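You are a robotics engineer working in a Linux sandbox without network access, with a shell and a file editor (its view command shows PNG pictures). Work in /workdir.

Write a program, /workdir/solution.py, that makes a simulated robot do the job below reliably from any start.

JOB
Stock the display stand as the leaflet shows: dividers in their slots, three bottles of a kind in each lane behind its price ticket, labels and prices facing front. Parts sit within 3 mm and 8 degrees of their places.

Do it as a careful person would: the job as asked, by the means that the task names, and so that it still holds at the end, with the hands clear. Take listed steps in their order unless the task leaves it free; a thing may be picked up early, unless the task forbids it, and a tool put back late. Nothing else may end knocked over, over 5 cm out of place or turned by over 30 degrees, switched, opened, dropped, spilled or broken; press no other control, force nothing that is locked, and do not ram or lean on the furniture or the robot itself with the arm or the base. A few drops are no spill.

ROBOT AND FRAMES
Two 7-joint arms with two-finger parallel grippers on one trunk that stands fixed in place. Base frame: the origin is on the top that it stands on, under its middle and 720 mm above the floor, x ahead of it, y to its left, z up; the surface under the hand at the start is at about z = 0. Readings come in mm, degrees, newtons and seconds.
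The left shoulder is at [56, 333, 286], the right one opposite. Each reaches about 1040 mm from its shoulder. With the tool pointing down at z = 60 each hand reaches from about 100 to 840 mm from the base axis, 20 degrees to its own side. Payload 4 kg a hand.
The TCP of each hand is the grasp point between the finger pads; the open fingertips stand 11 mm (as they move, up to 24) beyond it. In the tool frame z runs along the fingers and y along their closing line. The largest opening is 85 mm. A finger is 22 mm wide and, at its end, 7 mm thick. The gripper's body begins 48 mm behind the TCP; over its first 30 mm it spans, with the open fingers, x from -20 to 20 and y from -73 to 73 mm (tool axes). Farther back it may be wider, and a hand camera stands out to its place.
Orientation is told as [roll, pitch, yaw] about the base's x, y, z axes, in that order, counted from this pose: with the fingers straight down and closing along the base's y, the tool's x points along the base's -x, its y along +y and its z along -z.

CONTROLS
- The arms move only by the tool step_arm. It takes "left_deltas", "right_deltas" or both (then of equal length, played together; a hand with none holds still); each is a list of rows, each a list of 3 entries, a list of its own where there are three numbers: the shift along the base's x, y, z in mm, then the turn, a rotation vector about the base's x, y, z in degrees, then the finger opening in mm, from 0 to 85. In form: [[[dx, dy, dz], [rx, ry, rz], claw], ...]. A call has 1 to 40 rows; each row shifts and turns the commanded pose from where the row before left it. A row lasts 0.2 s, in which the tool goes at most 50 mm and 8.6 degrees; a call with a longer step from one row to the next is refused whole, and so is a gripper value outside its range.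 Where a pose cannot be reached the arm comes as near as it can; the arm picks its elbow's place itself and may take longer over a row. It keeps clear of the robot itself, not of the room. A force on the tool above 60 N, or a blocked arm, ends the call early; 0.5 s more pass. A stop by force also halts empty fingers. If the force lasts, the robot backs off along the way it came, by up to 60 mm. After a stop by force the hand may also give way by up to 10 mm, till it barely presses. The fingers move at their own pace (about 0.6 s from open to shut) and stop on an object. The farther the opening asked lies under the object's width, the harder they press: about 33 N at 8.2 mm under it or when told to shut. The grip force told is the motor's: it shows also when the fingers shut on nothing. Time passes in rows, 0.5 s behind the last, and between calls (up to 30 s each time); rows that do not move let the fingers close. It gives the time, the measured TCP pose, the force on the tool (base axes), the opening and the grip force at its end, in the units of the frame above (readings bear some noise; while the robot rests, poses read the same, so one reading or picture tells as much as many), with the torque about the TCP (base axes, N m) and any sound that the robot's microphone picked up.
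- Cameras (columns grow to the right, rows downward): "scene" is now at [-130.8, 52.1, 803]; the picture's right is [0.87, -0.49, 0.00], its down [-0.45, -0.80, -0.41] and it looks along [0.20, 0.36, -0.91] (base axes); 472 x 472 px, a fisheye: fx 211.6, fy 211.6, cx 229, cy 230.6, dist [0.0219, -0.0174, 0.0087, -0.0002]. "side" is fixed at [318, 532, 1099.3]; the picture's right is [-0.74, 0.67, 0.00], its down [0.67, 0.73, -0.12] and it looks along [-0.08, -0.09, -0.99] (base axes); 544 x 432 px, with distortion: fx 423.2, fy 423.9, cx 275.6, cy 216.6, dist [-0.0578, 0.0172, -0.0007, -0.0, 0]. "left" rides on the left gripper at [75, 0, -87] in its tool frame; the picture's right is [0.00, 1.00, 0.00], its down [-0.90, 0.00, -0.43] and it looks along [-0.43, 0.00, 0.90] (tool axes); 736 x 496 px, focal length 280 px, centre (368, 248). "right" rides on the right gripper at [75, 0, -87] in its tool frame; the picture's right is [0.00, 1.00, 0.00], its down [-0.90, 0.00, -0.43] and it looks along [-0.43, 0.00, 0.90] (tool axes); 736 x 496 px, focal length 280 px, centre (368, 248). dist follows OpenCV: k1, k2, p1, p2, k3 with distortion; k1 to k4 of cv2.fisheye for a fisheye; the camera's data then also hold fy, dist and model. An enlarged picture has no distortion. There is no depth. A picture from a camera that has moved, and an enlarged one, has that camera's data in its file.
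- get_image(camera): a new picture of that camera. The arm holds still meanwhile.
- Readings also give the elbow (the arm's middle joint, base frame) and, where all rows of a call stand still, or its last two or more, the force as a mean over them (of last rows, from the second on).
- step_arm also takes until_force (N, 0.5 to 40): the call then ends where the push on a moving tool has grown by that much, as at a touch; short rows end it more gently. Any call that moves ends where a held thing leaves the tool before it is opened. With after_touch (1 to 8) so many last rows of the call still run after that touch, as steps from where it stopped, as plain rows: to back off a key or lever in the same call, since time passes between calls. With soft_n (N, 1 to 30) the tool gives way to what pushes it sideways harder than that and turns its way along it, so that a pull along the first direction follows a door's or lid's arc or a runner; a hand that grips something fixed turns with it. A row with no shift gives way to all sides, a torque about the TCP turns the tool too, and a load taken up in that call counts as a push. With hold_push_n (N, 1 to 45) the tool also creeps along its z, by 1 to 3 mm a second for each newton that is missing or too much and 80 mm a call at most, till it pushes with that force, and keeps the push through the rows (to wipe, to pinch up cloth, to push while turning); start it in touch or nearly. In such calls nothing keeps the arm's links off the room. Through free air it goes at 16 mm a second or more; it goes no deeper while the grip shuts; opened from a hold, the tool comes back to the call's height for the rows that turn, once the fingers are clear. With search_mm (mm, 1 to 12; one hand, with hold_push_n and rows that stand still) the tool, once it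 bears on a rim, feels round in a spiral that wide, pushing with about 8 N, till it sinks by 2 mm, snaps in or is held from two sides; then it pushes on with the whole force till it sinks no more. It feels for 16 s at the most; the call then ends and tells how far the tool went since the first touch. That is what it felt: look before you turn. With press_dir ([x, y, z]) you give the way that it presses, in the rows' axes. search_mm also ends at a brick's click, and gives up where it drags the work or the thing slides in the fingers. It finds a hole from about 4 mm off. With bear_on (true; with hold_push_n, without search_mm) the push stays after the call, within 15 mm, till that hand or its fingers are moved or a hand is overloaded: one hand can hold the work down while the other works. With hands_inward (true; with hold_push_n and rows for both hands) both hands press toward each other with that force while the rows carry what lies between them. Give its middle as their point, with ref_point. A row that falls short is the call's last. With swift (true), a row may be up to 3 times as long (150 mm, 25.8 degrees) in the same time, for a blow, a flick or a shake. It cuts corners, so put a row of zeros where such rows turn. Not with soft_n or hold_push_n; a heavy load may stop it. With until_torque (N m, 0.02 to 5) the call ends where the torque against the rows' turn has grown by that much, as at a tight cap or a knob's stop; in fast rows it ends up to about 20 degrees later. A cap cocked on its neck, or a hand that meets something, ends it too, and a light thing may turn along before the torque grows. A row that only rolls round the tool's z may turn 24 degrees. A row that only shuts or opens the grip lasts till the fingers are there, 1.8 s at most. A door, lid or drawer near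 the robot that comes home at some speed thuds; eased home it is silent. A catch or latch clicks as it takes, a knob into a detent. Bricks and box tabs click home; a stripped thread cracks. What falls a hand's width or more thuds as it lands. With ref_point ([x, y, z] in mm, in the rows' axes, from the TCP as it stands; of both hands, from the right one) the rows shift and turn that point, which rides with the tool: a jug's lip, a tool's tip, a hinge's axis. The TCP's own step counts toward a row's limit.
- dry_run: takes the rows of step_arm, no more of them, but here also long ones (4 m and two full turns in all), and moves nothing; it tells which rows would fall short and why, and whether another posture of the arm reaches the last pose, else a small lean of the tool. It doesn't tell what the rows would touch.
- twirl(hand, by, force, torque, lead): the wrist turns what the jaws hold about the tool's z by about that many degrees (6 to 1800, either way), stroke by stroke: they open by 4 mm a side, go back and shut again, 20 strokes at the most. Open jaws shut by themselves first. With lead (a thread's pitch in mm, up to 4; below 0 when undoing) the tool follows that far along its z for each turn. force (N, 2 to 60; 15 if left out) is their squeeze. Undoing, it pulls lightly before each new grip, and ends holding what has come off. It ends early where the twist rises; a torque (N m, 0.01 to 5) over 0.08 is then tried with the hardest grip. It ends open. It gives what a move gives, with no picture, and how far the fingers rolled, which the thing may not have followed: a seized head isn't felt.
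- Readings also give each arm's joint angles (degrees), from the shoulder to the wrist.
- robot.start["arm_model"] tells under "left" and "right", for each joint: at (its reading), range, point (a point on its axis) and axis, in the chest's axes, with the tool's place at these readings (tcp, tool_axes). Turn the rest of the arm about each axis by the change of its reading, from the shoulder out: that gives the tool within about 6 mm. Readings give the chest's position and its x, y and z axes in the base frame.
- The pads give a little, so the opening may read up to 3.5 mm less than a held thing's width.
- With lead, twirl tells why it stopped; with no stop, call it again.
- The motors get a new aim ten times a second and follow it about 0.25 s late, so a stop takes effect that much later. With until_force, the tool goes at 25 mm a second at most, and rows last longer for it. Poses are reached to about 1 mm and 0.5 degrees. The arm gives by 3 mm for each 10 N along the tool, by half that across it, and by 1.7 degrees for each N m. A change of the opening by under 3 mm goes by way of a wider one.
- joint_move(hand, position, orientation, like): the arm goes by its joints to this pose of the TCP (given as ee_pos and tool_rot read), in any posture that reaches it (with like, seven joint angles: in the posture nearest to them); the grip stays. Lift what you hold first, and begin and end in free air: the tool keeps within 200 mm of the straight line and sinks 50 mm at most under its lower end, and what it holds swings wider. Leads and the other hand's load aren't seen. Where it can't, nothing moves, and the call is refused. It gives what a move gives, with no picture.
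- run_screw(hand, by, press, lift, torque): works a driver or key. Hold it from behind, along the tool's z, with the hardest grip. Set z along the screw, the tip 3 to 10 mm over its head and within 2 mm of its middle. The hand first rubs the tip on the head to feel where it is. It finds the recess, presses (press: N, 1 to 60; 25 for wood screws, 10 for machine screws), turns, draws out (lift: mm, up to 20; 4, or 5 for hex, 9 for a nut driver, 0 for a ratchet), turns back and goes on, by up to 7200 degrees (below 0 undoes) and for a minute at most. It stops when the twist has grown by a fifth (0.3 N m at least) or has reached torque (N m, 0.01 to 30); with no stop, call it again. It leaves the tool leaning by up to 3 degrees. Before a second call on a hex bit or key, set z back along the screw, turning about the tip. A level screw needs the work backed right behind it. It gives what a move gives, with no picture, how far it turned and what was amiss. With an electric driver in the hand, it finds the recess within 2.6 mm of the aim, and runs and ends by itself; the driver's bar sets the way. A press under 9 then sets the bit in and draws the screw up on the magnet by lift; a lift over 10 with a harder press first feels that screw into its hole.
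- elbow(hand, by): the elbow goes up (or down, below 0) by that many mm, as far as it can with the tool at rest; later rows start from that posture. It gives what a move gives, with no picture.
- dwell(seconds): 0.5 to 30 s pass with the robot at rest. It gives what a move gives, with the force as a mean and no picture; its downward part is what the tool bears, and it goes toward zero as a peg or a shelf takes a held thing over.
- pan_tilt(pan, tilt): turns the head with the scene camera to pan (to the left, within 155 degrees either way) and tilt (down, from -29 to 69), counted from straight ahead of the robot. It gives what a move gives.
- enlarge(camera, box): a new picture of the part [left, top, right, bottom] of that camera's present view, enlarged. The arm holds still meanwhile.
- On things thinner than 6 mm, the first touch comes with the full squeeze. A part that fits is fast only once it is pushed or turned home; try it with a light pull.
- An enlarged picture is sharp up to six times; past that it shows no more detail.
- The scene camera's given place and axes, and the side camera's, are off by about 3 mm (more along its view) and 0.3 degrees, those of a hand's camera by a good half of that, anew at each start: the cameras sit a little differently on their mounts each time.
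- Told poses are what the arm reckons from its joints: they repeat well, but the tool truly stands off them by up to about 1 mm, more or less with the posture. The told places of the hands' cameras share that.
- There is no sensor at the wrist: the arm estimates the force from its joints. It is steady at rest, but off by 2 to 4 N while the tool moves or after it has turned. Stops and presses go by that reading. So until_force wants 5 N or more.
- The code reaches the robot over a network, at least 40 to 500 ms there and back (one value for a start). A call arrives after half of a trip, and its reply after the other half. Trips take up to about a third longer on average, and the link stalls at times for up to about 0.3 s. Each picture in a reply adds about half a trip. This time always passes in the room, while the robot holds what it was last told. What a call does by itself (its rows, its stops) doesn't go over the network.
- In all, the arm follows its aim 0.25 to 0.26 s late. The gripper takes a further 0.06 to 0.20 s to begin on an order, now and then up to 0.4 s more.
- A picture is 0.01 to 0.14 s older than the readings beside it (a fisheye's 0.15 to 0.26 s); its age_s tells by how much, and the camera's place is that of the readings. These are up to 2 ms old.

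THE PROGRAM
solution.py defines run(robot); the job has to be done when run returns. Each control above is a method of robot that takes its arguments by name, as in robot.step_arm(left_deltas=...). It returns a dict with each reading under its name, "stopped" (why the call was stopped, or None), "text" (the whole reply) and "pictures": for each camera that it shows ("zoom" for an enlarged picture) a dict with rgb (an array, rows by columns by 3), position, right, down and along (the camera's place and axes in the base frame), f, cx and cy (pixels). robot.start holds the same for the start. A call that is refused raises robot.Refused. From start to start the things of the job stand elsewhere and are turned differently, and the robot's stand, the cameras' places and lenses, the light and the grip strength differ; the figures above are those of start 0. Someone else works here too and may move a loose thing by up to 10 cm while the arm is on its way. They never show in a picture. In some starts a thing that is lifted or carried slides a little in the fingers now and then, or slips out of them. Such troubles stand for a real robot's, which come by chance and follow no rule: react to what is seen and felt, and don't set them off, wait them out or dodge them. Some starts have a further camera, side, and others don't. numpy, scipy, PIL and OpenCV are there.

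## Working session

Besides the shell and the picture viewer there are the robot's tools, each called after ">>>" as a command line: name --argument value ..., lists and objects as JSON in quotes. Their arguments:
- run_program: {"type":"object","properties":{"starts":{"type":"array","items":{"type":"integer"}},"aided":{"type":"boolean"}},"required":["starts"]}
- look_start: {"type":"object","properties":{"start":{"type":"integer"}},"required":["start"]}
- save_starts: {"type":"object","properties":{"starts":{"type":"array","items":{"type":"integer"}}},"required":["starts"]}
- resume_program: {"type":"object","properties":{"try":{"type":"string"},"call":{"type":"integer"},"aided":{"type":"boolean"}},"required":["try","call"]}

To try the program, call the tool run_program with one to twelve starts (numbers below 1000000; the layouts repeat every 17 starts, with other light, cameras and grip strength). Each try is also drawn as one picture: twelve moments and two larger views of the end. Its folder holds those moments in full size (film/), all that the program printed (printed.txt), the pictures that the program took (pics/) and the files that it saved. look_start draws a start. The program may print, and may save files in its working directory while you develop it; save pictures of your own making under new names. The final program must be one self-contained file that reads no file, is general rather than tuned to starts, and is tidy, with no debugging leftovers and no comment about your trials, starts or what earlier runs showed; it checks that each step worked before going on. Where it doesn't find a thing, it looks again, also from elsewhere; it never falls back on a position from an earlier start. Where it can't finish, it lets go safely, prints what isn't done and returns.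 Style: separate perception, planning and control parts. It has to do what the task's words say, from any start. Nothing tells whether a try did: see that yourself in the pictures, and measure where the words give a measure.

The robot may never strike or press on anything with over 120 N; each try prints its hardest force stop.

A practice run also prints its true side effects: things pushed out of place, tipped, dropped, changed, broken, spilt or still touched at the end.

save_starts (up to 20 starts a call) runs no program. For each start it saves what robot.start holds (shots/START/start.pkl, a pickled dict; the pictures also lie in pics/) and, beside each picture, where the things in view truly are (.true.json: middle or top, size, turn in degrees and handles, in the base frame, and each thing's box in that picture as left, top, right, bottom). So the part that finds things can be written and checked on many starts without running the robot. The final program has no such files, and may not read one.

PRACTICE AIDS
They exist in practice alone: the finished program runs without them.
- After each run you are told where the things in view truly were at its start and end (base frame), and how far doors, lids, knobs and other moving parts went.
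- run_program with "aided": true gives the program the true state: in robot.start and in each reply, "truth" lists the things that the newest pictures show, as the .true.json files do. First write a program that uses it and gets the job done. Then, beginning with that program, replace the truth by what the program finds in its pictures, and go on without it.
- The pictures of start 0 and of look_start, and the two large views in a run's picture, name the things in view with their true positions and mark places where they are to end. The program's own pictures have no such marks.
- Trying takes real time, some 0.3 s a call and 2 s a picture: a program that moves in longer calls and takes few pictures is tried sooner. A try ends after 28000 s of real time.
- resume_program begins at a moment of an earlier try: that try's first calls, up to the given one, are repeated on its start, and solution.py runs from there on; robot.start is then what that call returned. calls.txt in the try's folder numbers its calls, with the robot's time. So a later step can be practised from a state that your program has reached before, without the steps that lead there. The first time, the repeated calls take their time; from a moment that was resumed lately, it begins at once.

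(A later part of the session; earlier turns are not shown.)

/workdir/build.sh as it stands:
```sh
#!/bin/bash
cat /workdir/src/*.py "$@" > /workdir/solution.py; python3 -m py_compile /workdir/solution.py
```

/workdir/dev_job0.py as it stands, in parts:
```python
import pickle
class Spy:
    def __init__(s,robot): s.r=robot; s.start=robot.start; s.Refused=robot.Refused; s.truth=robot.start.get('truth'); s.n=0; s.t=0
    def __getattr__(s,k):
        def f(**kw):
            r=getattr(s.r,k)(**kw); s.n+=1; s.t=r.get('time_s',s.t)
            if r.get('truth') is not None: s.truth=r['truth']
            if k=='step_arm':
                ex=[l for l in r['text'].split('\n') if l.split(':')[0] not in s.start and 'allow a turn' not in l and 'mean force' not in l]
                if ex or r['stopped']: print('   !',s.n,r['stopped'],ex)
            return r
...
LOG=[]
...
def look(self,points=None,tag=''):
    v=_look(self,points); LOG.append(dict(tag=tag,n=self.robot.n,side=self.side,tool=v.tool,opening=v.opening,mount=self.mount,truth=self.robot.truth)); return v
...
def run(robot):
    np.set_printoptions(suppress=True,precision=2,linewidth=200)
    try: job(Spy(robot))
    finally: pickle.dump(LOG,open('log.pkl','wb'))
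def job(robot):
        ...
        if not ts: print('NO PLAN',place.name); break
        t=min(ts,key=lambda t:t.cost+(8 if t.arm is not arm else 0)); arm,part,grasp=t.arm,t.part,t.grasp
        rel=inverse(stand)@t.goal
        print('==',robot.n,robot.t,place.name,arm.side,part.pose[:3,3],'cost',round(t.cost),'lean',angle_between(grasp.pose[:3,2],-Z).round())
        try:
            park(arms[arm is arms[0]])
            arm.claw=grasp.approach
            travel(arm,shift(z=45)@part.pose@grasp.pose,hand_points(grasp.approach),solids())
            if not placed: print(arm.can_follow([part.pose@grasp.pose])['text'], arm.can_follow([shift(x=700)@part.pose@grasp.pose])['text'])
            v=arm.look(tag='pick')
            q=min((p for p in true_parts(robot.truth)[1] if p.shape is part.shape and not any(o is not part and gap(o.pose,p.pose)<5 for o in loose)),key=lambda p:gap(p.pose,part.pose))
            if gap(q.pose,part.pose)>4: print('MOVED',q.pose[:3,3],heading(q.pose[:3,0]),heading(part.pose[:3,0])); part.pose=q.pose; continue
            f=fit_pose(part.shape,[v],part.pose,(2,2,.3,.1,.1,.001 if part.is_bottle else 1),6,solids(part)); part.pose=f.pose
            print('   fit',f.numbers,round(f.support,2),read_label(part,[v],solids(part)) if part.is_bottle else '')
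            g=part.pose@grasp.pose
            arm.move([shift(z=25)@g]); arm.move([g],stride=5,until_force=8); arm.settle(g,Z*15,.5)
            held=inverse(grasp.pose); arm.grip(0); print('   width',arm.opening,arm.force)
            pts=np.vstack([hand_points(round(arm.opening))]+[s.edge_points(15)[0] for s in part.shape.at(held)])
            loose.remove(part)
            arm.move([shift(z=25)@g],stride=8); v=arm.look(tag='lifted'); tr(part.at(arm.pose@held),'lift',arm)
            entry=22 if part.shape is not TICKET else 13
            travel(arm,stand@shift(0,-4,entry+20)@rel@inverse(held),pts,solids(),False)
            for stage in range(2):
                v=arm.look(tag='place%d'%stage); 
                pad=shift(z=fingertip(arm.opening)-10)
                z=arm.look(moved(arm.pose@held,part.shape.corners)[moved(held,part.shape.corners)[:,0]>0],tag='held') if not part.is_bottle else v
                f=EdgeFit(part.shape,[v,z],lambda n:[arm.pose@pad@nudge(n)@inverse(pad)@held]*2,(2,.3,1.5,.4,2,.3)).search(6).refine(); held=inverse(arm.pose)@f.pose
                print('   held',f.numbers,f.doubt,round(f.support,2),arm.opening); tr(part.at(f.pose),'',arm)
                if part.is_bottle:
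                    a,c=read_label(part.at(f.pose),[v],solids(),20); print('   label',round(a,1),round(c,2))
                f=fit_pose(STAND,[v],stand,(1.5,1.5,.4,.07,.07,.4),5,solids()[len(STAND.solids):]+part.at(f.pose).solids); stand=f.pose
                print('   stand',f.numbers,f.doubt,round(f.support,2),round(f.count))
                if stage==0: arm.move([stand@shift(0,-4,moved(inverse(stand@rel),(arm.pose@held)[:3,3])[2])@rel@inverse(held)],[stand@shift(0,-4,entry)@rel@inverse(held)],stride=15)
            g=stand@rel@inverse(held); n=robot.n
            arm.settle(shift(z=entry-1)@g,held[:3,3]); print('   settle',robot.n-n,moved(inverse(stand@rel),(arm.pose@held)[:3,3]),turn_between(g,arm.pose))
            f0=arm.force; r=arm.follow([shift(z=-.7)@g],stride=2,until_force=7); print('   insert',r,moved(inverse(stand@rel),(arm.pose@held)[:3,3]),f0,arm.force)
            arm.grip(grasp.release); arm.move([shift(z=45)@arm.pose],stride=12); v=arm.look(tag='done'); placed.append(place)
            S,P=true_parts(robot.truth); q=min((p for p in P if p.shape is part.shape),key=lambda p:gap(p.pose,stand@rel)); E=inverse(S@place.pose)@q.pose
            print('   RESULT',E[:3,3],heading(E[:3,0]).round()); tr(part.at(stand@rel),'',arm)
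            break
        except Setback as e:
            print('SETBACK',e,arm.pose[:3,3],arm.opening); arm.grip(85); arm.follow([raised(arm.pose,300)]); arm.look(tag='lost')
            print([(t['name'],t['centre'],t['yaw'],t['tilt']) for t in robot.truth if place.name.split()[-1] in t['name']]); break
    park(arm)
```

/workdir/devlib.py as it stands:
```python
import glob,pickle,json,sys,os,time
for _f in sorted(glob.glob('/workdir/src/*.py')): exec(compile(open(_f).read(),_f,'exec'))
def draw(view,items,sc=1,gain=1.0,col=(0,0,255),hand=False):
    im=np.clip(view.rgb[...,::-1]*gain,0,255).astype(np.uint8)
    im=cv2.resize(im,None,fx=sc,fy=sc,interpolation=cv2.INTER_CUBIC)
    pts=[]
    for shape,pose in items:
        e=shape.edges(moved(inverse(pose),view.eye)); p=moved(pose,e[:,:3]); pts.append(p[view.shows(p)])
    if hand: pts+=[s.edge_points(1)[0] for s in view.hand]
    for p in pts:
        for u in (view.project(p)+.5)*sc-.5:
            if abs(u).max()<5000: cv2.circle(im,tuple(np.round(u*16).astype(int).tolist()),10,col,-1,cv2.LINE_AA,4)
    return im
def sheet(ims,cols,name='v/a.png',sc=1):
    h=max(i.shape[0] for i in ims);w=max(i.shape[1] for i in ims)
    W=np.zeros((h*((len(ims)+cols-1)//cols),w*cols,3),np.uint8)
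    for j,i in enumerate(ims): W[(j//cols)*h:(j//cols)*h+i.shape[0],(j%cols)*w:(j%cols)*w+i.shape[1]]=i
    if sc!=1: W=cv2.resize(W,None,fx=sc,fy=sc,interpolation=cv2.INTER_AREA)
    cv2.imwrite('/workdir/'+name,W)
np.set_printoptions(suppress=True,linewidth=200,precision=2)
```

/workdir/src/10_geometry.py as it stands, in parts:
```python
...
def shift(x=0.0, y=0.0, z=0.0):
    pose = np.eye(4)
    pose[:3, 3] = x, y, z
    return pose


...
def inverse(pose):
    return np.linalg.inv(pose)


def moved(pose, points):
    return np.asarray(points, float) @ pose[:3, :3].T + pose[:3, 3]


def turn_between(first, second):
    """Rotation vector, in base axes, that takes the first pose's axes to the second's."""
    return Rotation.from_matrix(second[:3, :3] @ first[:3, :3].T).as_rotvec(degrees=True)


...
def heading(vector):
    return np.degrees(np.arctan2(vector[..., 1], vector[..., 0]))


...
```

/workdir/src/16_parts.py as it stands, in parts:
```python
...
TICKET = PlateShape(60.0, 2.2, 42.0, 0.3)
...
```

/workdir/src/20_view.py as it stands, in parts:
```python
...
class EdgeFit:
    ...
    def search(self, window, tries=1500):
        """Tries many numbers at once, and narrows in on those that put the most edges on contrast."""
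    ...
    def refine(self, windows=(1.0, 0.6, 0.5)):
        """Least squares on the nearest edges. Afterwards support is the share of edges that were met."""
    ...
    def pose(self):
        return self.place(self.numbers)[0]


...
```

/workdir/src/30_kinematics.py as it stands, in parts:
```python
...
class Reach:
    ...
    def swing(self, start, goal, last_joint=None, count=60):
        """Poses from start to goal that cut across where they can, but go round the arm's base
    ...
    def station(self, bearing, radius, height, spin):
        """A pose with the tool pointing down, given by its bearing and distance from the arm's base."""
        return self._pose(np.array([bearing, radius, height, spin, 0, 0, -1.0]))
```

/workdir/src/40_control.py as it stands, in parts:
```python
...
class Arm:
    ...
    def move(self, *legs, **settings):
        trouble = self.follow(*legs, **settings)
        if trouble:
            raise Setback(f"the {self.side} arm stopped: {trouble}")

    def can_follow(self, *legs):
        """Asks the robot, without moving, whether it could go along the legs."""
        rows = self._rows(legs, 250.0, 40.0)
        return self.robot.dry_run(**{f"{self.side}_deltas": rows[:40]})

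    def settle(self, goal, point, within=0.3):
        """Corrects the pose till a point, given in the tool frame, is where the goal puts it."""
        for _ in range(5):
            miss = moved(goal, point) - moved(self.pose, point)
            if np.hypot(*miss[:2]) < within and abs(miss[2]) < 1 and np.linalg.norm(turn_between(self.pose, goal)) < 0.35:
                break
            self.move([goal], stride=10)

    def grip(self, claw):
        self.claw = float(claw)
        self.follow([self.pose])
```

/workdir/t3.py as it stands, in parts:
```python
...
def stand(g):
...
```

View /workdir/v/a.png

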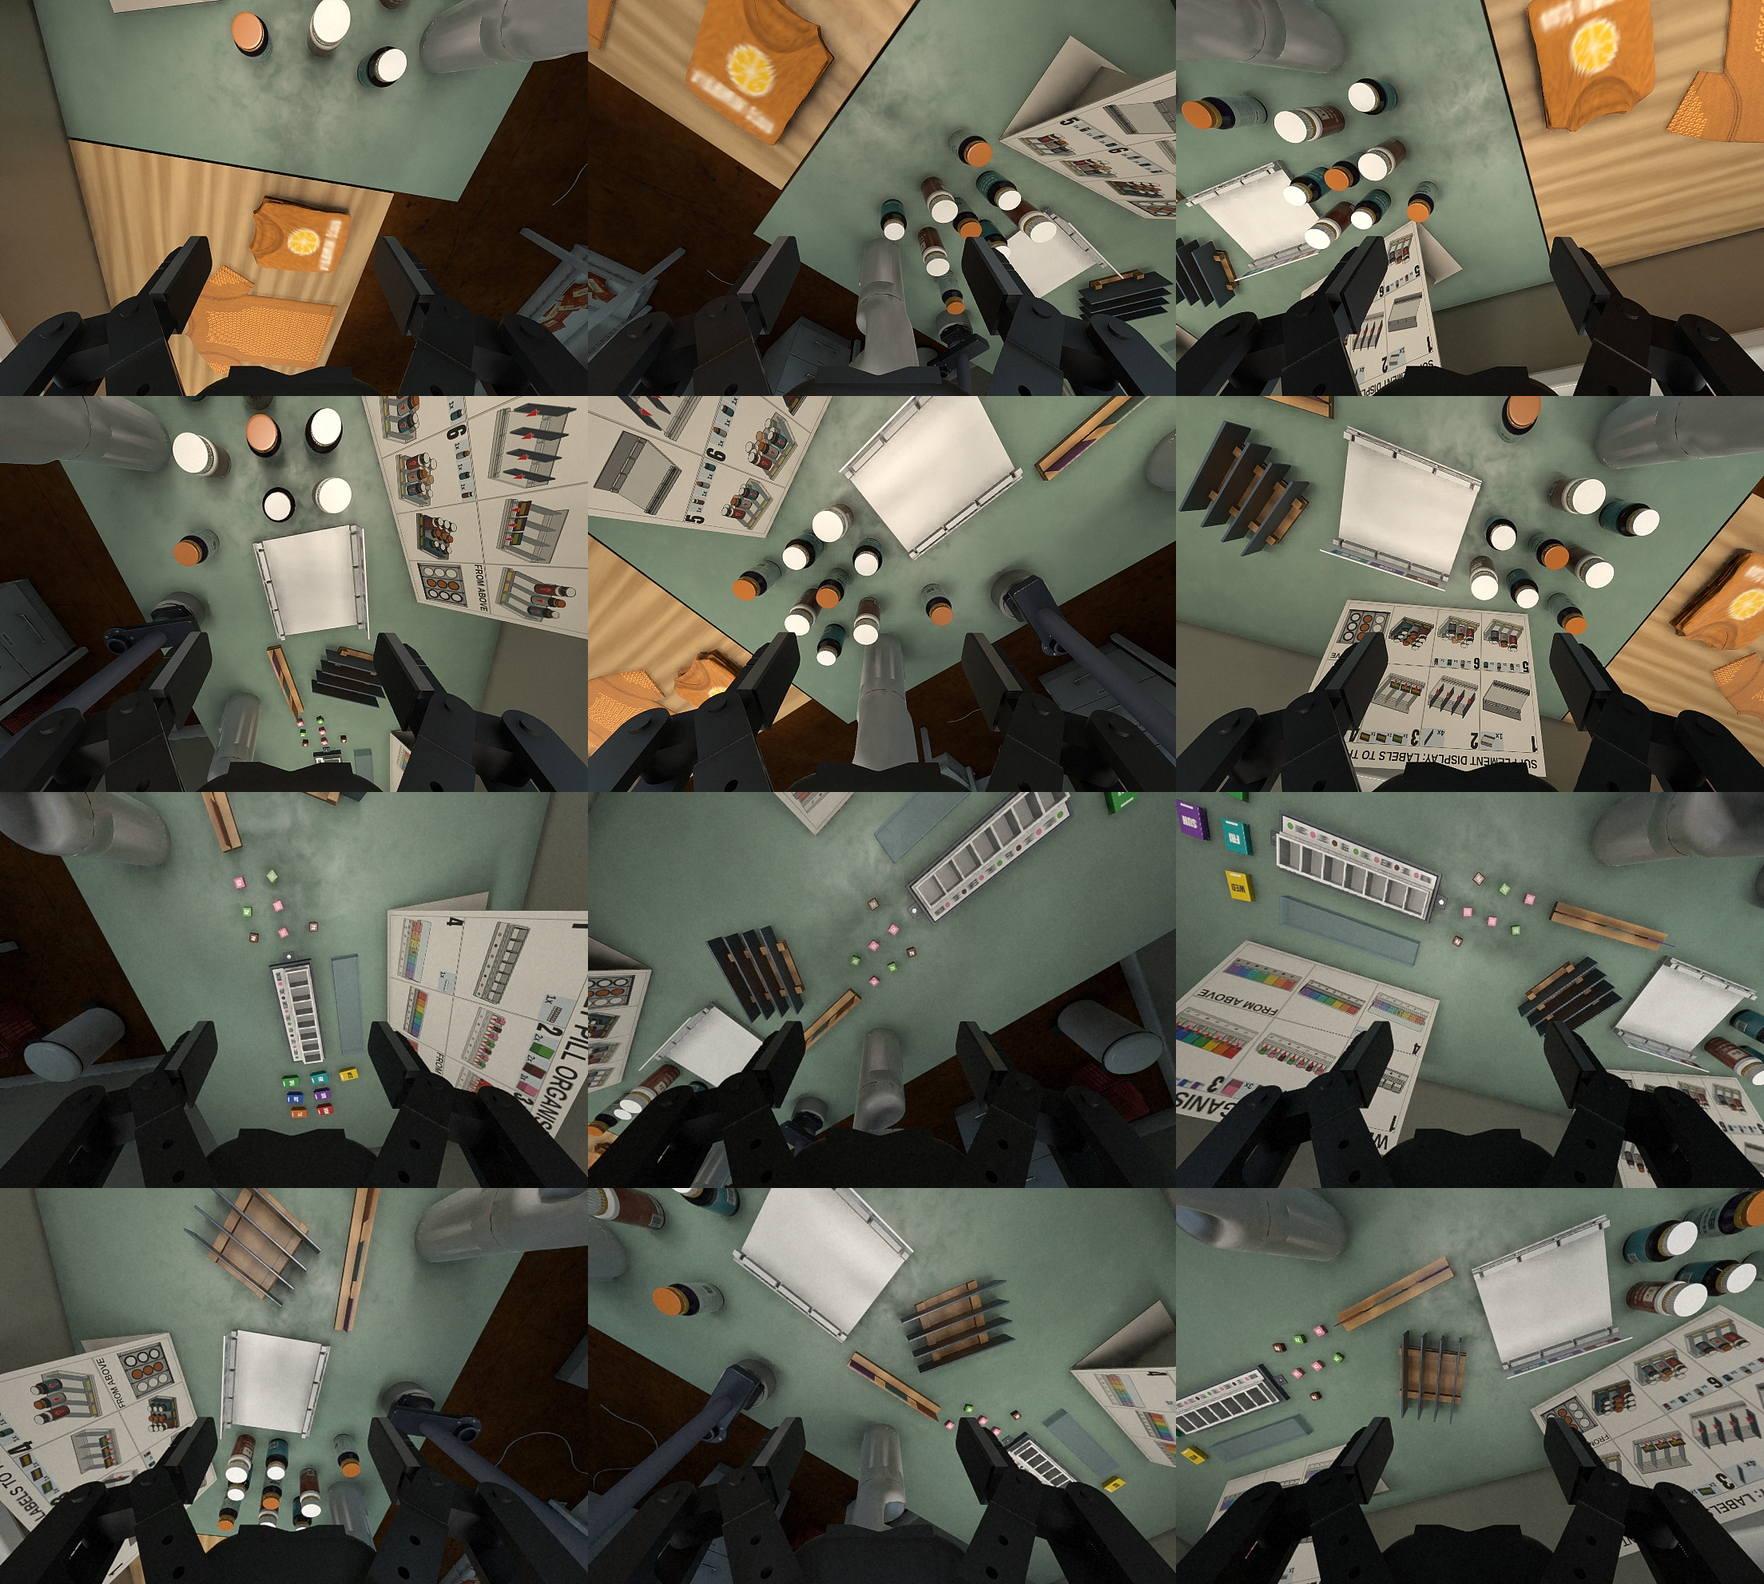

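```bash
cd /workdir && python3 - <<'E'
s=open('dev_job0.py').read()
s=s.replace("import pickle\n","""import pickle,builtins
_LF=open('log.txt','w')
def print(*a): builtins.print(*a,file=_LF,flush=True)
CALLS=[]
""")
s=s.replace("""            if k=='step_arm':
""","""            CALLS.append((k,kw,{a:b for a,b in r.items() if a!='pictures'}))
            if k=='step_arm':
""")
s=s.replace("print('   !',s.n,r['stopped'],ex)","print('   !',s.n,[e[:110] for e in ex])")
s=s.replace("finally: pickle.dump(LOG,open('log.pkl','wb'))","finally: pickle.dump(LOG,open('log.pkl','wb')); pickle.dump(CALLS,open('calls.pkl','wb'))")
s=s.replace("            if not placed: print(arm.can_follow([part.pose@grasp.pose])['text'], arm.can_follow([shift(x=700)@part.pose@grasp.pose])['text'])\n","")
s=s.replace("arm.move([shift(z=25)@g]); arm.move([g],stride=5,until_force=8); arm.settle(g,Z*15,.5)","arm.move([shift(z=25)@g]); arm.move([shift(z=10)@g],stride=5,until_force=8); arm.move([g],stride=5,until_force=8); print('   at grasp',(arm.pose-g)[:3,3],turn_between(g,arm.pose))")
s=s.replace("held=inverse(grasp.pose); arm.grip(0); print('   width',arm.opening,arm.force)","held=inverse(grasp.pose); arm.grip(0); print('   width',arm.opening,arm.force); arm.look(tag='gripped')\n            if not part.is_bottle: arm.look(moved(arm.pose@held,part.shape.corners)[moved(held,part.shape.corners)[:,0]>0],tag='held0')")
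s=s.replace(".search(6).refine(); held=inverse(arm.pose)@f.pose",".search(6).refine()\n                if part.shape is not TICKET: held=inverse(arm.pose)@f.pose")
s=s.replace("[stand@shift(0,-4,entry)@rel@inverse(held)],stride=15)","[stand@shift(0,-2,entry+12)@rel@inverse(held)],stride=15)")
s=s.replace("entry+20)@rel","entry+32)@rel")
s=s.replace("""            arm.settle(shift(z=entry-1)@g,held[:3,3]); print('   settle',robot.n-n,moved(inverse(stand@rel),(arm.pose@held)[:3,3]),turn_between(g,arm.pose))
""","""            for h in (entry+7,entry+3,entry-1):
                arm.move([shift(z=h)@g],stride=5); print('   settle',moved(inverse(stand@rel),(arm.pose@held)[:3,3]),turn_between(g,arm.pose))
""")
s=s.replace("arm.look(tag='lost')\n","""arm.look(tag='lost')
            try:
                c=arm.pose[:3,3]-arm.reach.shoulder
                for sp in (-120,0,120):
                    arm.move(arm.reach.swing(arm.pose,arm.reach.station(heading(c),np.clip(np.hypot(*c[:2]),280,600),260,sp),arm.last_joint)); arm.look(tag='lost')
            except Setback: pass
""")
open('dev_job0.py','w').write(s)
E
./build.sh dev_job0.py
```

```text
(no output)
```

>>> run_program --starts '[0,1,2,3,4,5,6,7]' --aided true

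```text
start 0: the program ran to its end; ended at 416 s after 281 calls; force stops 0; side effects: none; picture: runs/007_start0/film.png
truly, at the start (base frame, mm): display stand middle [293.0, 356.0, 37.0], turned -91.0 degrees; lane divider middle [367.0, 188.0, 30.0], turned -89.0 degrees; lane divider middle [368.0, 152.0, 30.0], turned -89.0 degrees; lane divider middle [369.0, 116.0, 30.0], turned -89.0 degrees; lane divider middle [370.0, 80.0, 30.0], turned -89.0 degrees; price ticket middle [169.0, 0.0, 29.0], turned -73.0 degrees; price ticket middle [118.0, 169.0, 29.0], turned -73.0 degrees; price ticket middle [143.0, 84.0, 29.0], turned -73.0 degrees; sealed lutein bottle middle [232.0, 544.0, 51.0], turned -58.0 degrees; sealed iron bottle middle [109.0, 597.0, 57.0], turned -163.0 degrees; sealed fish oil bottle middle [213.0, 627.0, 47.0], turned -79.0 degrees; sealed fish oil bottle middle [334.0, 527.0, 47.0], turned -126.0 degrees; sealed lutein bottle middle [331.0, 627.0, 51.0], turned -29.0 degrees; sealed iron bottle middle [320.0, 713.0, 57.0], turned -82.0 degrees; sealed iron bottle middle [442.0, 531.0, 57.0], turned -27.0 degrees; sealed fish oil bottle middle [414.0, 635.0, 47.0], turned -176.0 degrees
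truly, at the end (base frame, mm): display stand middle [294.0, 356.0, 37.0], turned -91.0 degrees; lane divider middle [367.0, 188.0, 30.0], turned -89.0 degrees; lane divider middle [300.0, 458.0, 36.0], turned -91.0 degrees; lane divider middle [369.0, 116.0, 30.0], turned -89.0 degrees; lane divider middle [299.0, 390.0, 36.0], turned -91.0 degrees; price ticket middle [169.0, 0.0, 29.0], turned -73.0 degrees; price ticket middle [118.0, 169.0, 29.0], turned -73.0 degrees; price ticket middle [143.0, 84.0, 29.0], turned -73.0 degrees; sealed lutein bottle middle [297.0, 357.0, 65.0], turned -92.0 degrees; sealed iron bottle middle [246.0, 426.0, 71.0], turned -90.0 degrees; sealed fish oil bottle middle [296.0, 289.0, 61.0], turned -92.0 degrees; sealed fish oil bottle middle [240.0, 290.0, 61.0], turned -91.0 degrees; sealed lutein bottle middle [350.0, 354.0, 65.0], turned -97.0 degrees; sealed iron bottle middle [352.0, 423.0, 71.0], turned -91.0 degrees; sealed iron bottle middle [300.0, 425.0, 71.0], turned -91.0 degrees; sealed fish oil bottle middle [353.0, 287.0, 61.0], turned -91.0 degrees

start 1: the program ran to its end; ended at 609 s after 368 calls; force stops 0; side effects: none; picture: runs/007_start1/film.png
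truly, at the start (base frame, mm): display stand middle [361.0, 45.0, 37.0], turned -91.0 degrees; lane divider middle [390.0, -130.0, 30.0], turned -71.0 degrees; lane divider middle [402.0, -164.0, 30.0], turned -71.0 degrees; lane divider middle [414.0, -198.0, 30.0], turned -71.0 degrees; lane divider middle [426.0, -232.0, 30.0], turned -71.0 degrees; price ticket middle [190.0, -219.0, 29.0], turned -63.0 degrees; price ticket middle [111.0, -62.0, 29.0], turned -63.0 degrees; price ticket middle [151.0, -140.0, 29.0], turned -63.0 degrees; sealed lutein bottle middle [221.0, 279.0, 51.0], turned -33.0 degrees; sealed iron bottle middle [125.0, 204.0, 57.0], turned -162.0 degrees; sealed fish oil bottle middle [200.0, 442.0, 47.0], turned -102.0 degrees; sealed fish oil bottle middle [323.0, 234.0, 47.0], turned -120.0 degrees; sealed lutein bottle middle [317.0, 347.0, 51.0], turned -24.0 degrees; sealed iron bottle middle [326.0, 460.0, 57.0], turned -101.0 degrees; sealed iron bottle middle [422.0, 234.0, 57.0], turned -45.0 degrees; sealed fish oil bottle middle [402.0, 322.0, 47.0], turned -170.0 degrees
truly, at the end (base frame, mm): display stand middle [361.0, 45.0, 37.0], turned -91.0 degrees; lane divider middle [366.0, 147.0, 36.0], turned -91.0 degrees; lane divider middle [364.0, 79.0, 36.0], turned -91.0 degrees; lane divider middle [364.0, -57.0, 36.0], turned -91.0 degrees; lane divider middle [364.0, 11.0, 36.0], turned -91.0 degrees; price ticket middle [266.0, 115.0, 35.0], turned -91.0 degrees; price ticket middle [264.0, 47.0, 35.0], turned -91.0 degrees; price ticket middle [265.0, -22.0, 35.0], turned -91.0 degrees; sealed lutein bottle middle [418.0, 45.0, 65.0], turned -91.0 degrees; sealed iron bottle middle [366.0, 113.0, 71.0], turned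 -91.0 degrees; sealed fish oil bottle middle [308.0, -22.0, 61.0], turned -90.0 degrees; sealed fish oil bottle middle [421.0, -22.0, 61.0], turned -91.0 degrees; sealed lutein bottle middle [365.0, 46.0, 65.0], turned -91.0 degrees; sealed iron bottle middle [313.0, 113.0, 71.0], turned -91.0 degrees; sealed iron bottle middle [420.0, 113.0, 71.0], turned -92.0 degrees; sealed fish oil bottle middle [365.0, -22.0, 61.0], turned -90.0 degrees

start 2: the program ran to its end; ended at 432 s after 276 calls; force stops 0; side effects: none; picture: runs/007_start2/film.png
truly, at the start (base frame, mm): display stand middle [312.0, 358.0, 37.0], turned -85.0 degrees; lane divider middle [391.0, 181.0, 30.0], turned -84.0 degrees; lane divider middle [395.0, 145.0, 30.0], turned -84.0 degrees; lane divider middle [399.0, 109.0, 30.0], turned -84.0 degrees; lane divider middle [403.0, 74.0, 30.0], turned -84.0 degrees; price ticket middle [156.0, 32.0, 29.0], turned -74.0 degrees; price ticket middle [107.0, 201.0, 29.0], turned -74.0 degrees; price ticket middle [131.0, 116.0, 29.0], turned -74.0 degrees; sealed lutein bottle middle [237.0, 545.0, 51.0], turned -48.0 degrees; sealed iron bottle middle [149.0, 520.0, 57.0], turned 175.0 degrees; sealed fish oil bottle middle [142.0, 718.0, 47.0], turned -103.0 degrees; sealed fish oil bottle middle [337.0, 539.0, 47.0], turned -121.0 degrees; sealed lutein bottle middle [285.0, 641.0, 51.0], turned -39.0 degrees; sealed iron bottle middle [321.0, 725.0, 57.0], turned -86.0 degrees; sealed iron bottle middle [446.0, 540.0, 57.0], turned -60.0 degrees; sealed fish oil bottle middle [441.0, 630.0, 47.0], turned -180.0 degrees
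truly, at the end (base frame, mm): display stand middle [312.0, 358.0, 37.0], turned -85.0 degrees; lane divider middle [306.0, 460.0, 36.0], turned -85.0 degrees; lane divider middle [313.0, 392.0, 36.0], turned -85.0 degrees; lane divider middle [400.0, 105.0, 30.0], turned -84.0 degrees; lane divider middle [320.0, 325.0, 36.0], turned -84.0 degrees; price ticket middle [156.0, 32.0, 29.0], turned -74.0 degrees; price ticket middle [107.0, 201.0, 29.0], turned -74.0 degrees; price ticket middle [131.0, 116.0, 29.0], turned -74.0 degrees; sealed lutein bottle middle [315.0, 360.0, 65.0], turned -85.0 degrees; sealed iron bottle middle [149.0, 520.0, 57.0], turned 175.0 degrees; sealed fish oil bottle middle [379.0, 296.0, 61.0], turned -86.0 degrees; sealed fish oil bottle middle [268.0, 287.0, 61.0], turned -85.0 degrees; sealed lutein bottle middle [369.0, 363.0, 65.0], turned -84.0 degrees; sealed iron bottle middle [364.0, 432.0, 71.0], turned -84.0 degrees; sealed iron bottle middle [310.0, 428.0, 71.0], turned -85.0 degrees; sealed fish oil bottle middle [323.0, 291.0, 61.0], turned -84.0 degrees

start 3: the program ran to its end; ended at 452 s after 304 calls; force stops 0; side effects: none; picture: runs/007_start3/film.png
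truly, at the start (base frame, mm): display stand middle [369.0, 348.0, 37.0], turned -89.0 degrees; lane divider middle [370.0, 142.0, 30.0], turned -93.0 degrees; lane divider middle [368.0, 106.0, 30.0], turned -93.0 degrees; lane divider middle [366.0, 70.0, 30.0], turned -93.0 degrees; lane divider middle [364.0, 34.0, 30.0], turned -93.0 degrees; price ticket middle [167.0, 9.0, 29.0], turned -68.0 degrees; price ticket middle [100.0, 172.0, 29.0], turned -68.0 degrees; price ticket middle [134.0, 91.0, 29.0], turned -68.0 degrees; sealed lutein bottle middle [196.0, 552.0, 51.0], turned -60.0 degrees; sealed iron bottle middle [108.0, 550.0, 57.0], turned 169.0 degrees; sealed fish oil bottle middle [211.0, 738.0, 47.0], turned -40.0 degrees; sealed fish oil bottle middle [323.0, 540.0, 47.0], turned -125.0 degrees; sealed lutein bottle middle [286.0, 656.0, 51.0], turned 1.0 degrees; sealed iron bottle middle [332.0, 749.0, 57.0], turned -94.0 degrees; sealed iron bottle middle [419.0, 544.0, 57.0], turned -27.0 degrees; sealed fish oil bottle middle [495.0, 640.0, 47.0], turned 177.0 degrees
truly, at the end (base frame, mm): display stand middle [369.0, 348.0, 37.0], turned -89.0 degrees; lane divider middle [370.0, 141.0, 30.0], turned -93.0 degrees; lane divider middle [374.0, 314.0, 36.0], turned -89.0 degrees; lane divider middle [372.0, 382.0, 36.0], turned -89.0 degrees; lane divider middle [371.0, 449.0, 36.0], turned -89.0 degrees; price ticket middle [167.0, 9.0, 29.0], turned -68.0 degrees; price ticket middle [100.0, 172.0, 29.0], turned -68.0 degrees; price ticket middle [134.0, 91.0, 29.0], turned -68.0 degrees; sealed lutein bottle middle [372.0, 347.0, 65.0], turned -88.0 degrees; sealed iron bottle middle [318.0, 414.0, 71.0], turned -88.0 degrees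; sealed fish oil bottle middle [431.0, 282.0, 61.0], turned -89.0 degrees; sealed fish oil bottle middle [316.0, 279.0, 61.0], turned -92.0 degrees; sealed lutein bottle middle [424.0, 349.0, 65.0], turned -91.0 degrees; sealed iron bottle middle [425.0, 417.0, 71.0], turned -89.0 degrees; sealed iron bottle middle [372.0, 417.0, 71.0], turned -89.0 degrees; sealed fish oil bottle middle [374.0, 280.0, 61.0], turned -89.0 degrees

start 4: the program ran to its end; ended at 494 s after 293 calls; force stops 0; side effects: none; picture: runs/007_start4/film.png
truly, at the start (base frame, mm): display stand middle [304.0, -137.0, 37.0], turned -87.0 degrees; lane divider middle [419.0, -351.0, 30.0], turned -93.0 degrees; lane divider middle [417.0, -387.0, 30.0], turned -93.0 degrees; lane divider middle [415.0, -423.0, 30.0], turned -93.0 degrees; lane divider middle [413.0, -458.0, 30.0], turned -93.0 degrees; price ticket middle [207.0, -485.0, 29.0], turned -76.0 degrees; price ticket middle [165.0, -314.0, 29.0], turned -76.0 degrees; price ticket middle [186.0, -399.0, 29.0], turned -76.0 degrees; sealed lutein bottle middle [237.0, 40.0, 51.0], turned -50.0 degrees; sealed iron bottle middle [237.0, 127.0, 57.0], turned -155.0 degrees; sealed fish oil bottle middle [145.0, 183.0, 47.0], turned -103.0 degrees; sealed fish oil bottle middle [323.0, 40.0, 47.0], turned -125.0 degrees; sealed lutein bottle middle [317.0, 146.0, 51.0], turned -6.0 degrees; sealed iron bottle middle [323.0, 242.0, 57.0], turned -94.0 degrees; sealed iron bottle middle [410.0, 40.0, 57.0], turned -38.0 degrees; sealed fish oil bottle middle [409.0, 127.0, 47.0], turned -170.0 degrees
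truly, at the end (base frame, mm): display stand middle [305.0, -137.0, 37.0], turned -87.0 degrees; lane divider middle [307.0, -102.0, 36.0], turned -87.0 degrees; lane divider middle [303.0, -35.0, 36.0], turned -87.0 degrees; lane divider middle [314.0, -238.0, 36.0], turned -87.0 degrees; lane divider middle [310.0, -170.0, 36.0], turned -87.0 degrees; price ticket middle [207.0, -485.0, 29.0], turned -76.0 degrees; price ticket middle [165.0, -314.0, 29.0], turned -76.0 degrees; price ticket middle [186.0, -399.0, 29.0], turned -76.0 degrees; sealed lutein bottle middle [360.0, -134.0, 65.0], turned -87.0 degrees; sealed iron bottle middle [358.0, -67.0, 71.0], turned -87.0 degrees; sealed fish oil bottle middle [369.0, -202.0, 61.0], turned -88.0 degrees; sealed fish oil bottle middle [256.0, -207.0, 61.0], turned -86.0 degrees; sealed lutein bottle middle [309.0, -137.0, 65.0], turned -86.0 degrees; sealed iron bottle middle [252.0, -71.0, 71.0], turned -87.0 degrees; sealed iron bottle middle [304.0, -69.0, 71.0], turned -86.0 degrees; sealed fish oil bottle middle [381.0, 28.0, 47.0], turned 86.0 degrees

start 5: the program ran to its end; ended at 562 s after 369 calls; force stops 0; side effects: none; picture: runs/007_start5/film.png
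truly, at the start (base frame, mm): display stand middle [291.0, 168.0, 37.0], turned -89.0 degrees; lane divider middle [432.0, -38.0, 30.0], turned -111.0 degrees; lane divider middle [420.0, -72.0, 30.0], turned -111.0 degrees; lane divider middle [407.0, -105.0, 30.0], turned -111.0 degrees; lane divider middle [394.0, -139.0, 30.0], turned -111.0 degrees; price ticket middle [146.0, -200.0, 29.0], turned -115.0 degrees; price ticket middle [222.0, -41.0, 29.0], turned -115.0 degrees; price ticket middle [184.0, -121.0, 29.0], turned -115.0 degrees; sealed lutein bottle middle [237.0, 340.0, 51.0], turned -50.0 degrees; sealed iron bottle middle [237.0, 427.0, 57.0], turned -155.0 degrees; sealed fish oil bottle middle [143.0, 442.0, 47.0], turned -61.0 degrees; sealed fish oil bottle middle [323.0, 340.0, 47.0], turned -125.0 degrees; sealed lutein bottle middle [320.0, 445.0, 51.0], turned -8.0 degrees; sealed iron bottle middle [325.0, 549.0, 57.0], turned -83.0 degrees; sealed iron bottle middle [409.0, 340.0, 57.0], turned -35.0 degrees; sealed fish oil bottle middle [409.0, 427.0, 47.0], turned -170.0 degrees
truly, at the end (base frame, mm): display stand middle [291.0, 168.0, 37.0], turned -89.0 degrees; lane divider middle [294.0, 270.0, 36.0], turned -89.0 degrees; lane divider middle [292.0, 202.0, 42.0], turned -89.0 degrees; lane divider middle [295.0, 135.0, 36.0], turned -89.0 degrees; lane divider middle [297.0, 66.0, 42.0], turned -89.0 degrees; price ticket middle [195.0, 234.0, 35.0], turned -89.0 degrees; price ticket middle [196.0, 167.0, 35.0], turned -89.0 degrees; price ticket middle [197.0, 99.0, 35.0], turned -89.0 degrees; sealed lutein bottle middle [295.0, 169.0, 65.0], turned -87.0 degrees; sealed iron bottle middle [238.0, 234.0, 71.0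], turned -89.0 degrees; sealed fish oil bottle middle [243.0, 98.0, 61.0], turned -89.0 degrees; sealed fish oil bottle middle [298.0, 104.0, 61.0], turned -87.0 degrees; sealed lutein bottle middle [348.0, 167.0, 65.0], turned -93.0 degrees; sealed iron bottle middle [294.0, 235.0, 71.0], turned -90.0 degrees; sealed iron bottle middle [348.0, 238.0, 71.0], turned -89.0 degrees; sealed fish oil bottle middle [354.0, 101.0, 61.0], turned -91.0 degrees

start 6: the program ran to its end; ended at 616 s after 370 calls; force stops 0; side effects: none; picture: runs/007_start6/film.png
truly, at the start (base frame, mm): display stand middle [315.0, 105.0, 37.0], turned -84.0 degrees; lane divider middle [336.0, -103.0, 30.0], turned -92.0 degrees; lane divider middle [335.0, -139.0, 30.0], turned -92.0 degrees; lane divider middle [333.0, -175.0, 30.0], turned -92.0 degrees; lane divider middle [332.0, -211.0, 30.0], turned -92.0 degrees; price ticket middle [190.0, -261.0, 29.0], turned -93.0 degrees; price ticket middle [200.0, -85.0, 29.0], turned -93.0 degrees; price ticket middle [195.0, -173.0, 29.0], turned -93.0 degrees; sealed lutein bottle middle [109.0, 214.0, 51.0], turned -75.0 degrees; sealed iron bottle middle [187.0, 377.0, 57.0], turned -155.0 degrees; sealed fish oil bottle middle [88.0, 439.0, 47.0], turned -49.0 degrees; sealed fish oil bottle middle [276.0, 291.0, 47.0], turned -132.0 degrees; sealed lutein bottle middle [327.0, 373.0, 51.0], turned -1.0 degrees; sealed iron bottle middle [273.0, 482.0, 57.0], turned -91.0 degrees; sealed iron bottle middle [365.0, 283.0, 57.0], turned -27.0 degrees; sealed fish oil bottle middle [498.0, 348.0, 47.0], turned 156.0 degrees
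truly, at the end (base frame, mm): display stand middle [315.0, 105.0, 37.0], turned -84.0 degrees; lane divider middle [307.0, 206.0, 36.0], turned 96.0 degrees; lane divider middle [315.0, 139.0, 36.0], turned -84.0 degrees; lane divider middle [321.0, 71.0, 36.0], turned -84.0 degrees; lane divider middle [329.0, 3.0, 36.0], turned -84.0 degrees; price ticket middle [212.0, 163.0, 39.0], turned -84.0 degrees; price ticket middle [219.0, 94.0, 35.0], turned -84.0 degrees; price ticket middle [227.0, 26.0, 35.0], turned -83.0 degrees; sealed lutein bottle middle [370.0, 112.0, 65.0], turned -83.0 degrees; sealed iron bottle middle [258.0, 167.0, 71.0], turned -83.0 degrees; sealed fish oil bottle middle [272.0, 31.0, 61.0], turned -83.0 degrees; sealed fish oil bottle middle [327.0, 37.0, 61.0], turned -83.0 degrees; sealed lutein bottle middle [318.0, 110.0, 65.0], turned -83.0 degrees; sealed iron bottle middle [309.0, 174.0, 71.0], turned -92.0 degrees; sealed iron bottle middle [364.0, 178.0, 71.0], turned -83.0 degrees; sealed fish oil bottle middle [382.0, 43.0, 61.0], turned -84.0 degrees

start 7: the program ran to its end; ended at 499 s after 294 calls; force stops 0; side effects: none; picture: runs/007_start7/film.png
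truly, at the start (base frame, mm): display stand middle [368.0, 358.0, 37.0], turned -95.0 degrees; lane divider middle [403.0, 133.0, 30.0], turned -109.0 degrees; lane divider middle [392.0, 99.0, 30.0], turned -109.0 degrees; lane divider middle [380.0, 65.0, 30.0], turned -109.0 degrees; lane divider middle [368.0, 31.0, 30.0], turned -109.0 degrees; price ticket middle [150.0, 56.0, 29.0], turned -71.0 degrees; price ticket middle [94.0, 223.0, 29.0], turned -71.0 degrees; price ticket middle [122.0, 139.0, 29.0], turned -71.0 degrees; sealed lutein bottle middle [132.0, 494.0, 51.0], turned -42.0 degrees; sealed iron bottle middle [117.0, 600.0, 57.0], turned 179.0 degrees; sealed fish oil bottle middle [232.0, 707.0, 47.0], turned -66.0 degrees; sealed fish oil bottle middle [323.0, 540.0, 47.0], turned -125.0 degrees; sealed lutein bottle middle [317.0, 620.0, 51.0], turned 0.0 degrees; sealed iron bottle middle [324.0, 714.0, 57.0], turned -79.0 degrees; sealed iron bottle middle [428.0, 541.0, 57.0], turned -40.0 degrees; sealed fish oil bottle middle [429.0, 634.0, 47.0], turned -172.0 degrees
truly, at the end (base frame, mm): display stand middle [368.0, 358.0, 37.0], turned -95.0 degrees; lane divider middle [403.0, 133.0, 30.0], turned -109.0 degrees; lane divider middle [369.0, 324.0, 36.0], turned -95.0 degrees; lane divider middle [375.0, 392.0, 36.0], turned -95.0 degrees; lane divider middle [381.0, 459.0, 36.0], turned 85.0 degrees; price ticket middle [150.0, 56.0, 29.0], turned -71.0 degrees; price ticket middle [94.0, 223.0, 29.0], turned -71.0 degrees; price ticket middle [122.0, 139.0, 29.0], turned -71.0 degrees; sealed lutein bottle middle [370.0, 358.0, 65.0], turned -95.0 degrees; sealed iron bottle middle [324.0, 430.0, 71.0], turned -96.0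 degrees; sealed fish oil bottle middle [423.0, 283.0, 61.0], turned -95.0 degrees; sealed fish oil bottle middle [309.0, 295.0, 61.0], turned -95.0 degrees; sealed lutein bottle middle [425.0, 351.0, 65.0], turned -95.0 degrees; sealed iron bottle middle [430.0, 420.0, 71.0], turned -94.0 degrees; sealed iron bottle middle [378.0, 426.0, 71.0], turned -95.0 degrees; sealed fish oil bottle middle [367.0, 289.0, 61.0], turned -96.0 degrees
```

```bash
cd /workdir; for s in 0 1 2 3 4 5 6 7; do echo "#### $s"; grep -E "mount|NO PLAN|SETBACK|MOVED|!" runs/007_start$s/log.txt | grep -v "changed by as much" | cut -c1-200; done
```

```text
#### 0
mount [ 0.44  2.88 -0.56] [-0.08  0.01  0.03] 0.4033508224447928
mount [-0.1  -0.09 -2.99] [ 0.04  0.08 -0.07] 0.42374327096043274
   ! 90 ['right hand out of reach, approached as far as the arm can: row 7 (row 7: joint 1 at its end (1 is at the shoul']
SETBACK the right arm stopped: out of reach [267.7 -83.7 110.9] 24.3
   ! 100 ['right hand out of reach, approached as far as the arm can: row 10 (row 10: joint 1 at its end (1 is at the sho']
SETBACK the right arm stopped: out of reach [280.6 -39.9 218.2] 24.3
NO PLAN iron ticket
NO PLAN lutein ticket
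   ! 110 ['right hand out of reach, approached as far as the arm can: row 3 (row 3: joint 1 at its end (1 is at the shoul']
SETBACK the right arm stopped: out of reach [271.9 -32.6 248.7] 24.7
NO PLAN lutein bottle
#### 1
mount [1.01 0.11 1.42] [-0.1  0.1  0. ] 0.24177229354431873
mount [-0.84  0.54  2.07] [ 0.05 -0.04  0.01] 0.27915689019286916
NO PLAN lutein bottle
#### 2
mount [-1.71  0.05  1.05] [ 0.13 -0.02 -0.01] 0.4636064903065602
mount [0.6  0.21 0.  ] [-0.15  0.25  0.01] 0.3034541436707947
   ! 113 ['right hand out of reach, approached as far as the arm can: row 8 (row 8: joint 1 at its end (1 is at the shoul']
SETBACK the right arm stopped: out of reach [320.2 -60.6 109.5] 23.5
NO PLAN iron ticket
NO PLAN lutein ticket
   ! 123 ['right hand out of reach, approached as far as the arm can: row 6 (row 6: joint 1 at its end (1 is at the shoul']
SETBACK the right arm stopped: out of reach [291.  -33.3 231.7] 24.0
MOVED [379. 641.   0.] -37.0 -39.0
NO PLAN iron bottle
NO PLAN lutein bottle
#### 3
mount [ 0.32 -0.38  2.39] [-0.03 -0.15 -0.  ] 0.7615214627094851
mount [-1.72 -0.17 -0.39] [ 0.1  -0.02 -0.03] 0.6334549612976552
   ! 113 ['right hand out of reach, approached as far as the arm can: row 7 (row 7: joint 1 at its end (1 is at the shoul']
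SETBACK the right arm stopped: out of reach [282.3 -76.2 111.1] 24.0
NO PLAN iron ticket
   ! 123 ['right hand out of reach, approached as far as the arm can: row 7 (row 7: joint 1 at its end (1 is at the shoul']
SETBACK the right arm stopped: out of reach [252.8 -29.5 225.3] 24.0
   ! 129 ['right hand out of reach, approached as far as the arm can: row 16 (row 16: joint 1 at its end (1 is at the sho']
   ! 133 ['right hand out of reach, approached as far as the arm can: row 2 (row 2: joint 1 at its end (1 is at the shoul']
SETBACK the right arm stopped: out of reach [252.3 -30.7 260.2] 24.5
   ! 141 ['right hand out of reach, approached as far as the arm can: row 13 (row 13: joint 1 at its end (1 is at the sho']
NO PLAN lutein bottle
#### 4
mount [ 2.7  -0.12 -2.85] [ 0.09  0.05 -0.01] 0.3679513800437384
mount [ 0.08  0.53 -1.44] [ 0.02 -0.14  0.01] 0.3139377174445528
NO PLAN iron ticket
NO PLAN lutein ticket
NO PLAN fish oil ticket
   ! 243 ['left hand out of reach, approached as far as the arm can: row 17 (row 17: joint 1 at its end (1 is at the shou']
SETBACK the left arm stopped: out of reach [381.2  28.1 243. ] 40.1
   ! 244 ['heard: thud']
NO PLAN lutein bottle
#### 5
mount [-0.7   0.16  2.19] [ 0.06 -0.15  0.01] 0.28062910545909503
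mount [-0.76  0.39  2.74] [ 0.    0.02 -0.02] 0.3997850590003793
NO PLAN lutein bottle
#### 6
mount [ 0.63 -0.82 -3.45] [-0.08 -0.12  0.01] 0.3802747403518474
mount [-1.8  -0.48 -0.29] [-0.21 -0.    0.01] 0.4081419675349096
NO PLAN lutein bottle
#### 7
mount [ 2.44  0.64 -0.8 ] [ 0.02  0.11 -0.01] 0.16965872069587817
mount [-2.38 -0.95 -0.52] [ 0.08 -0.1  -0.06] 0.3369940396611355
   ! 113 ['right hand out of reach, approached as far as the arm can: row 5 (row 5: joint 1 at its end (1 is at the shoul']
SETBACK the right arm stopped: out of reach [314.  -63.7 111.1] 24.5
NO PLAN iron ticket
NO PLAN lutein ticket
   ! 123 ['right hand out of reach, approached as far as the arm can: row 6 (row 6: joint 1 at its end (1 is at the shoul']
SETBACK the right arm stopped: out of reach [287.4 -34.3 232.5] 24.5
NO PLAN lutein bottle
```

```bash
cd /workdir && cat > t6.py <<'E'
exec(open('devlib.py').read())
s=pickle.load(open('shots/0/start.pkl','rb'))
for side in('left','right'):
    for k,v in s['arm_model'][side].items(): print(side,k,np.round(v,2).tolist())
for st in (0,2,3,4,7):
    C=pickle.load(open(f'runs/007_start{st}/calls.pkl','rb'))
    for i,(k,kw,r) in enumerate(C):
        if 'out of reach' in r['text']:
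            side='left' if 'left_deltas' in kw else 'right'
            print(st,i,[l for l in r['text'].split('\n') if 'out of reach' in l][0][55:330],r[side+'_joint angles'],r[side+'_ee_pos'],r[side+'_tool_rot'])
for side in('left','right'):
    J=np.array([r[side+'_joint angles'] for st in range(8) for k,kw,r in pickle.load(open(f'runs/007_start{st}/calls.pkl','rb')) if side+'_joint angles' in r])
    print(side,J.min(0),J.max(0))
E
python3 t6.py
```

```text
left at [-51.24, 5.85, 23.39, 98.15, -2.27, 76.53, -104.86]
left range [[-175.0, 175.0], [-126.0, 126.0], [-175.0, 175.0], [2.0, 145.0], [-175.0, 175.0], [-117.0, 117.0], [-175.0, 175.0]]
left point [[60.0, 330.0, -128.3], [55.8, 333.4, 0.0], [64.3, 354.1, 209.3], [83.8, 369.1, 418.3], [142.1, 563.2, 369.4], [168.8, 662.7, 344.7], [168.7, 662.6, 177.2]]
left axis [[0.0, 0.0, -1.0], [-0.78, 0.63, 0.0], [0.06, 0.08, 0.99], [-0.96, 0.27, 0.04], [0.25, 0.94, -0.23], [-0.97, 0.26, 0.0], [-0.0, -0.0, -1.0]]Traceback (most recent call last):
  File "/workdir/t6.py", line 4, in <module>
    for k,v in s['arm_model'][side].items(): print(side,k,np.round(v,2).tolist())
                                                          ~~~~~~~~^^^^^
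    return _wrapfunc(a, 'round', decimals=decimals, out=out)
    return _wrapit(obj, method, *args, **kwds)
    result = getattr(arr, method)(*args, **kwds)
numpy._core._exceptions._UFuncOutputCastingError: Cannot cast ufunc 'multiply' output from dtype('float64') to dtype('bool') with casting rule 'same_kind'
```

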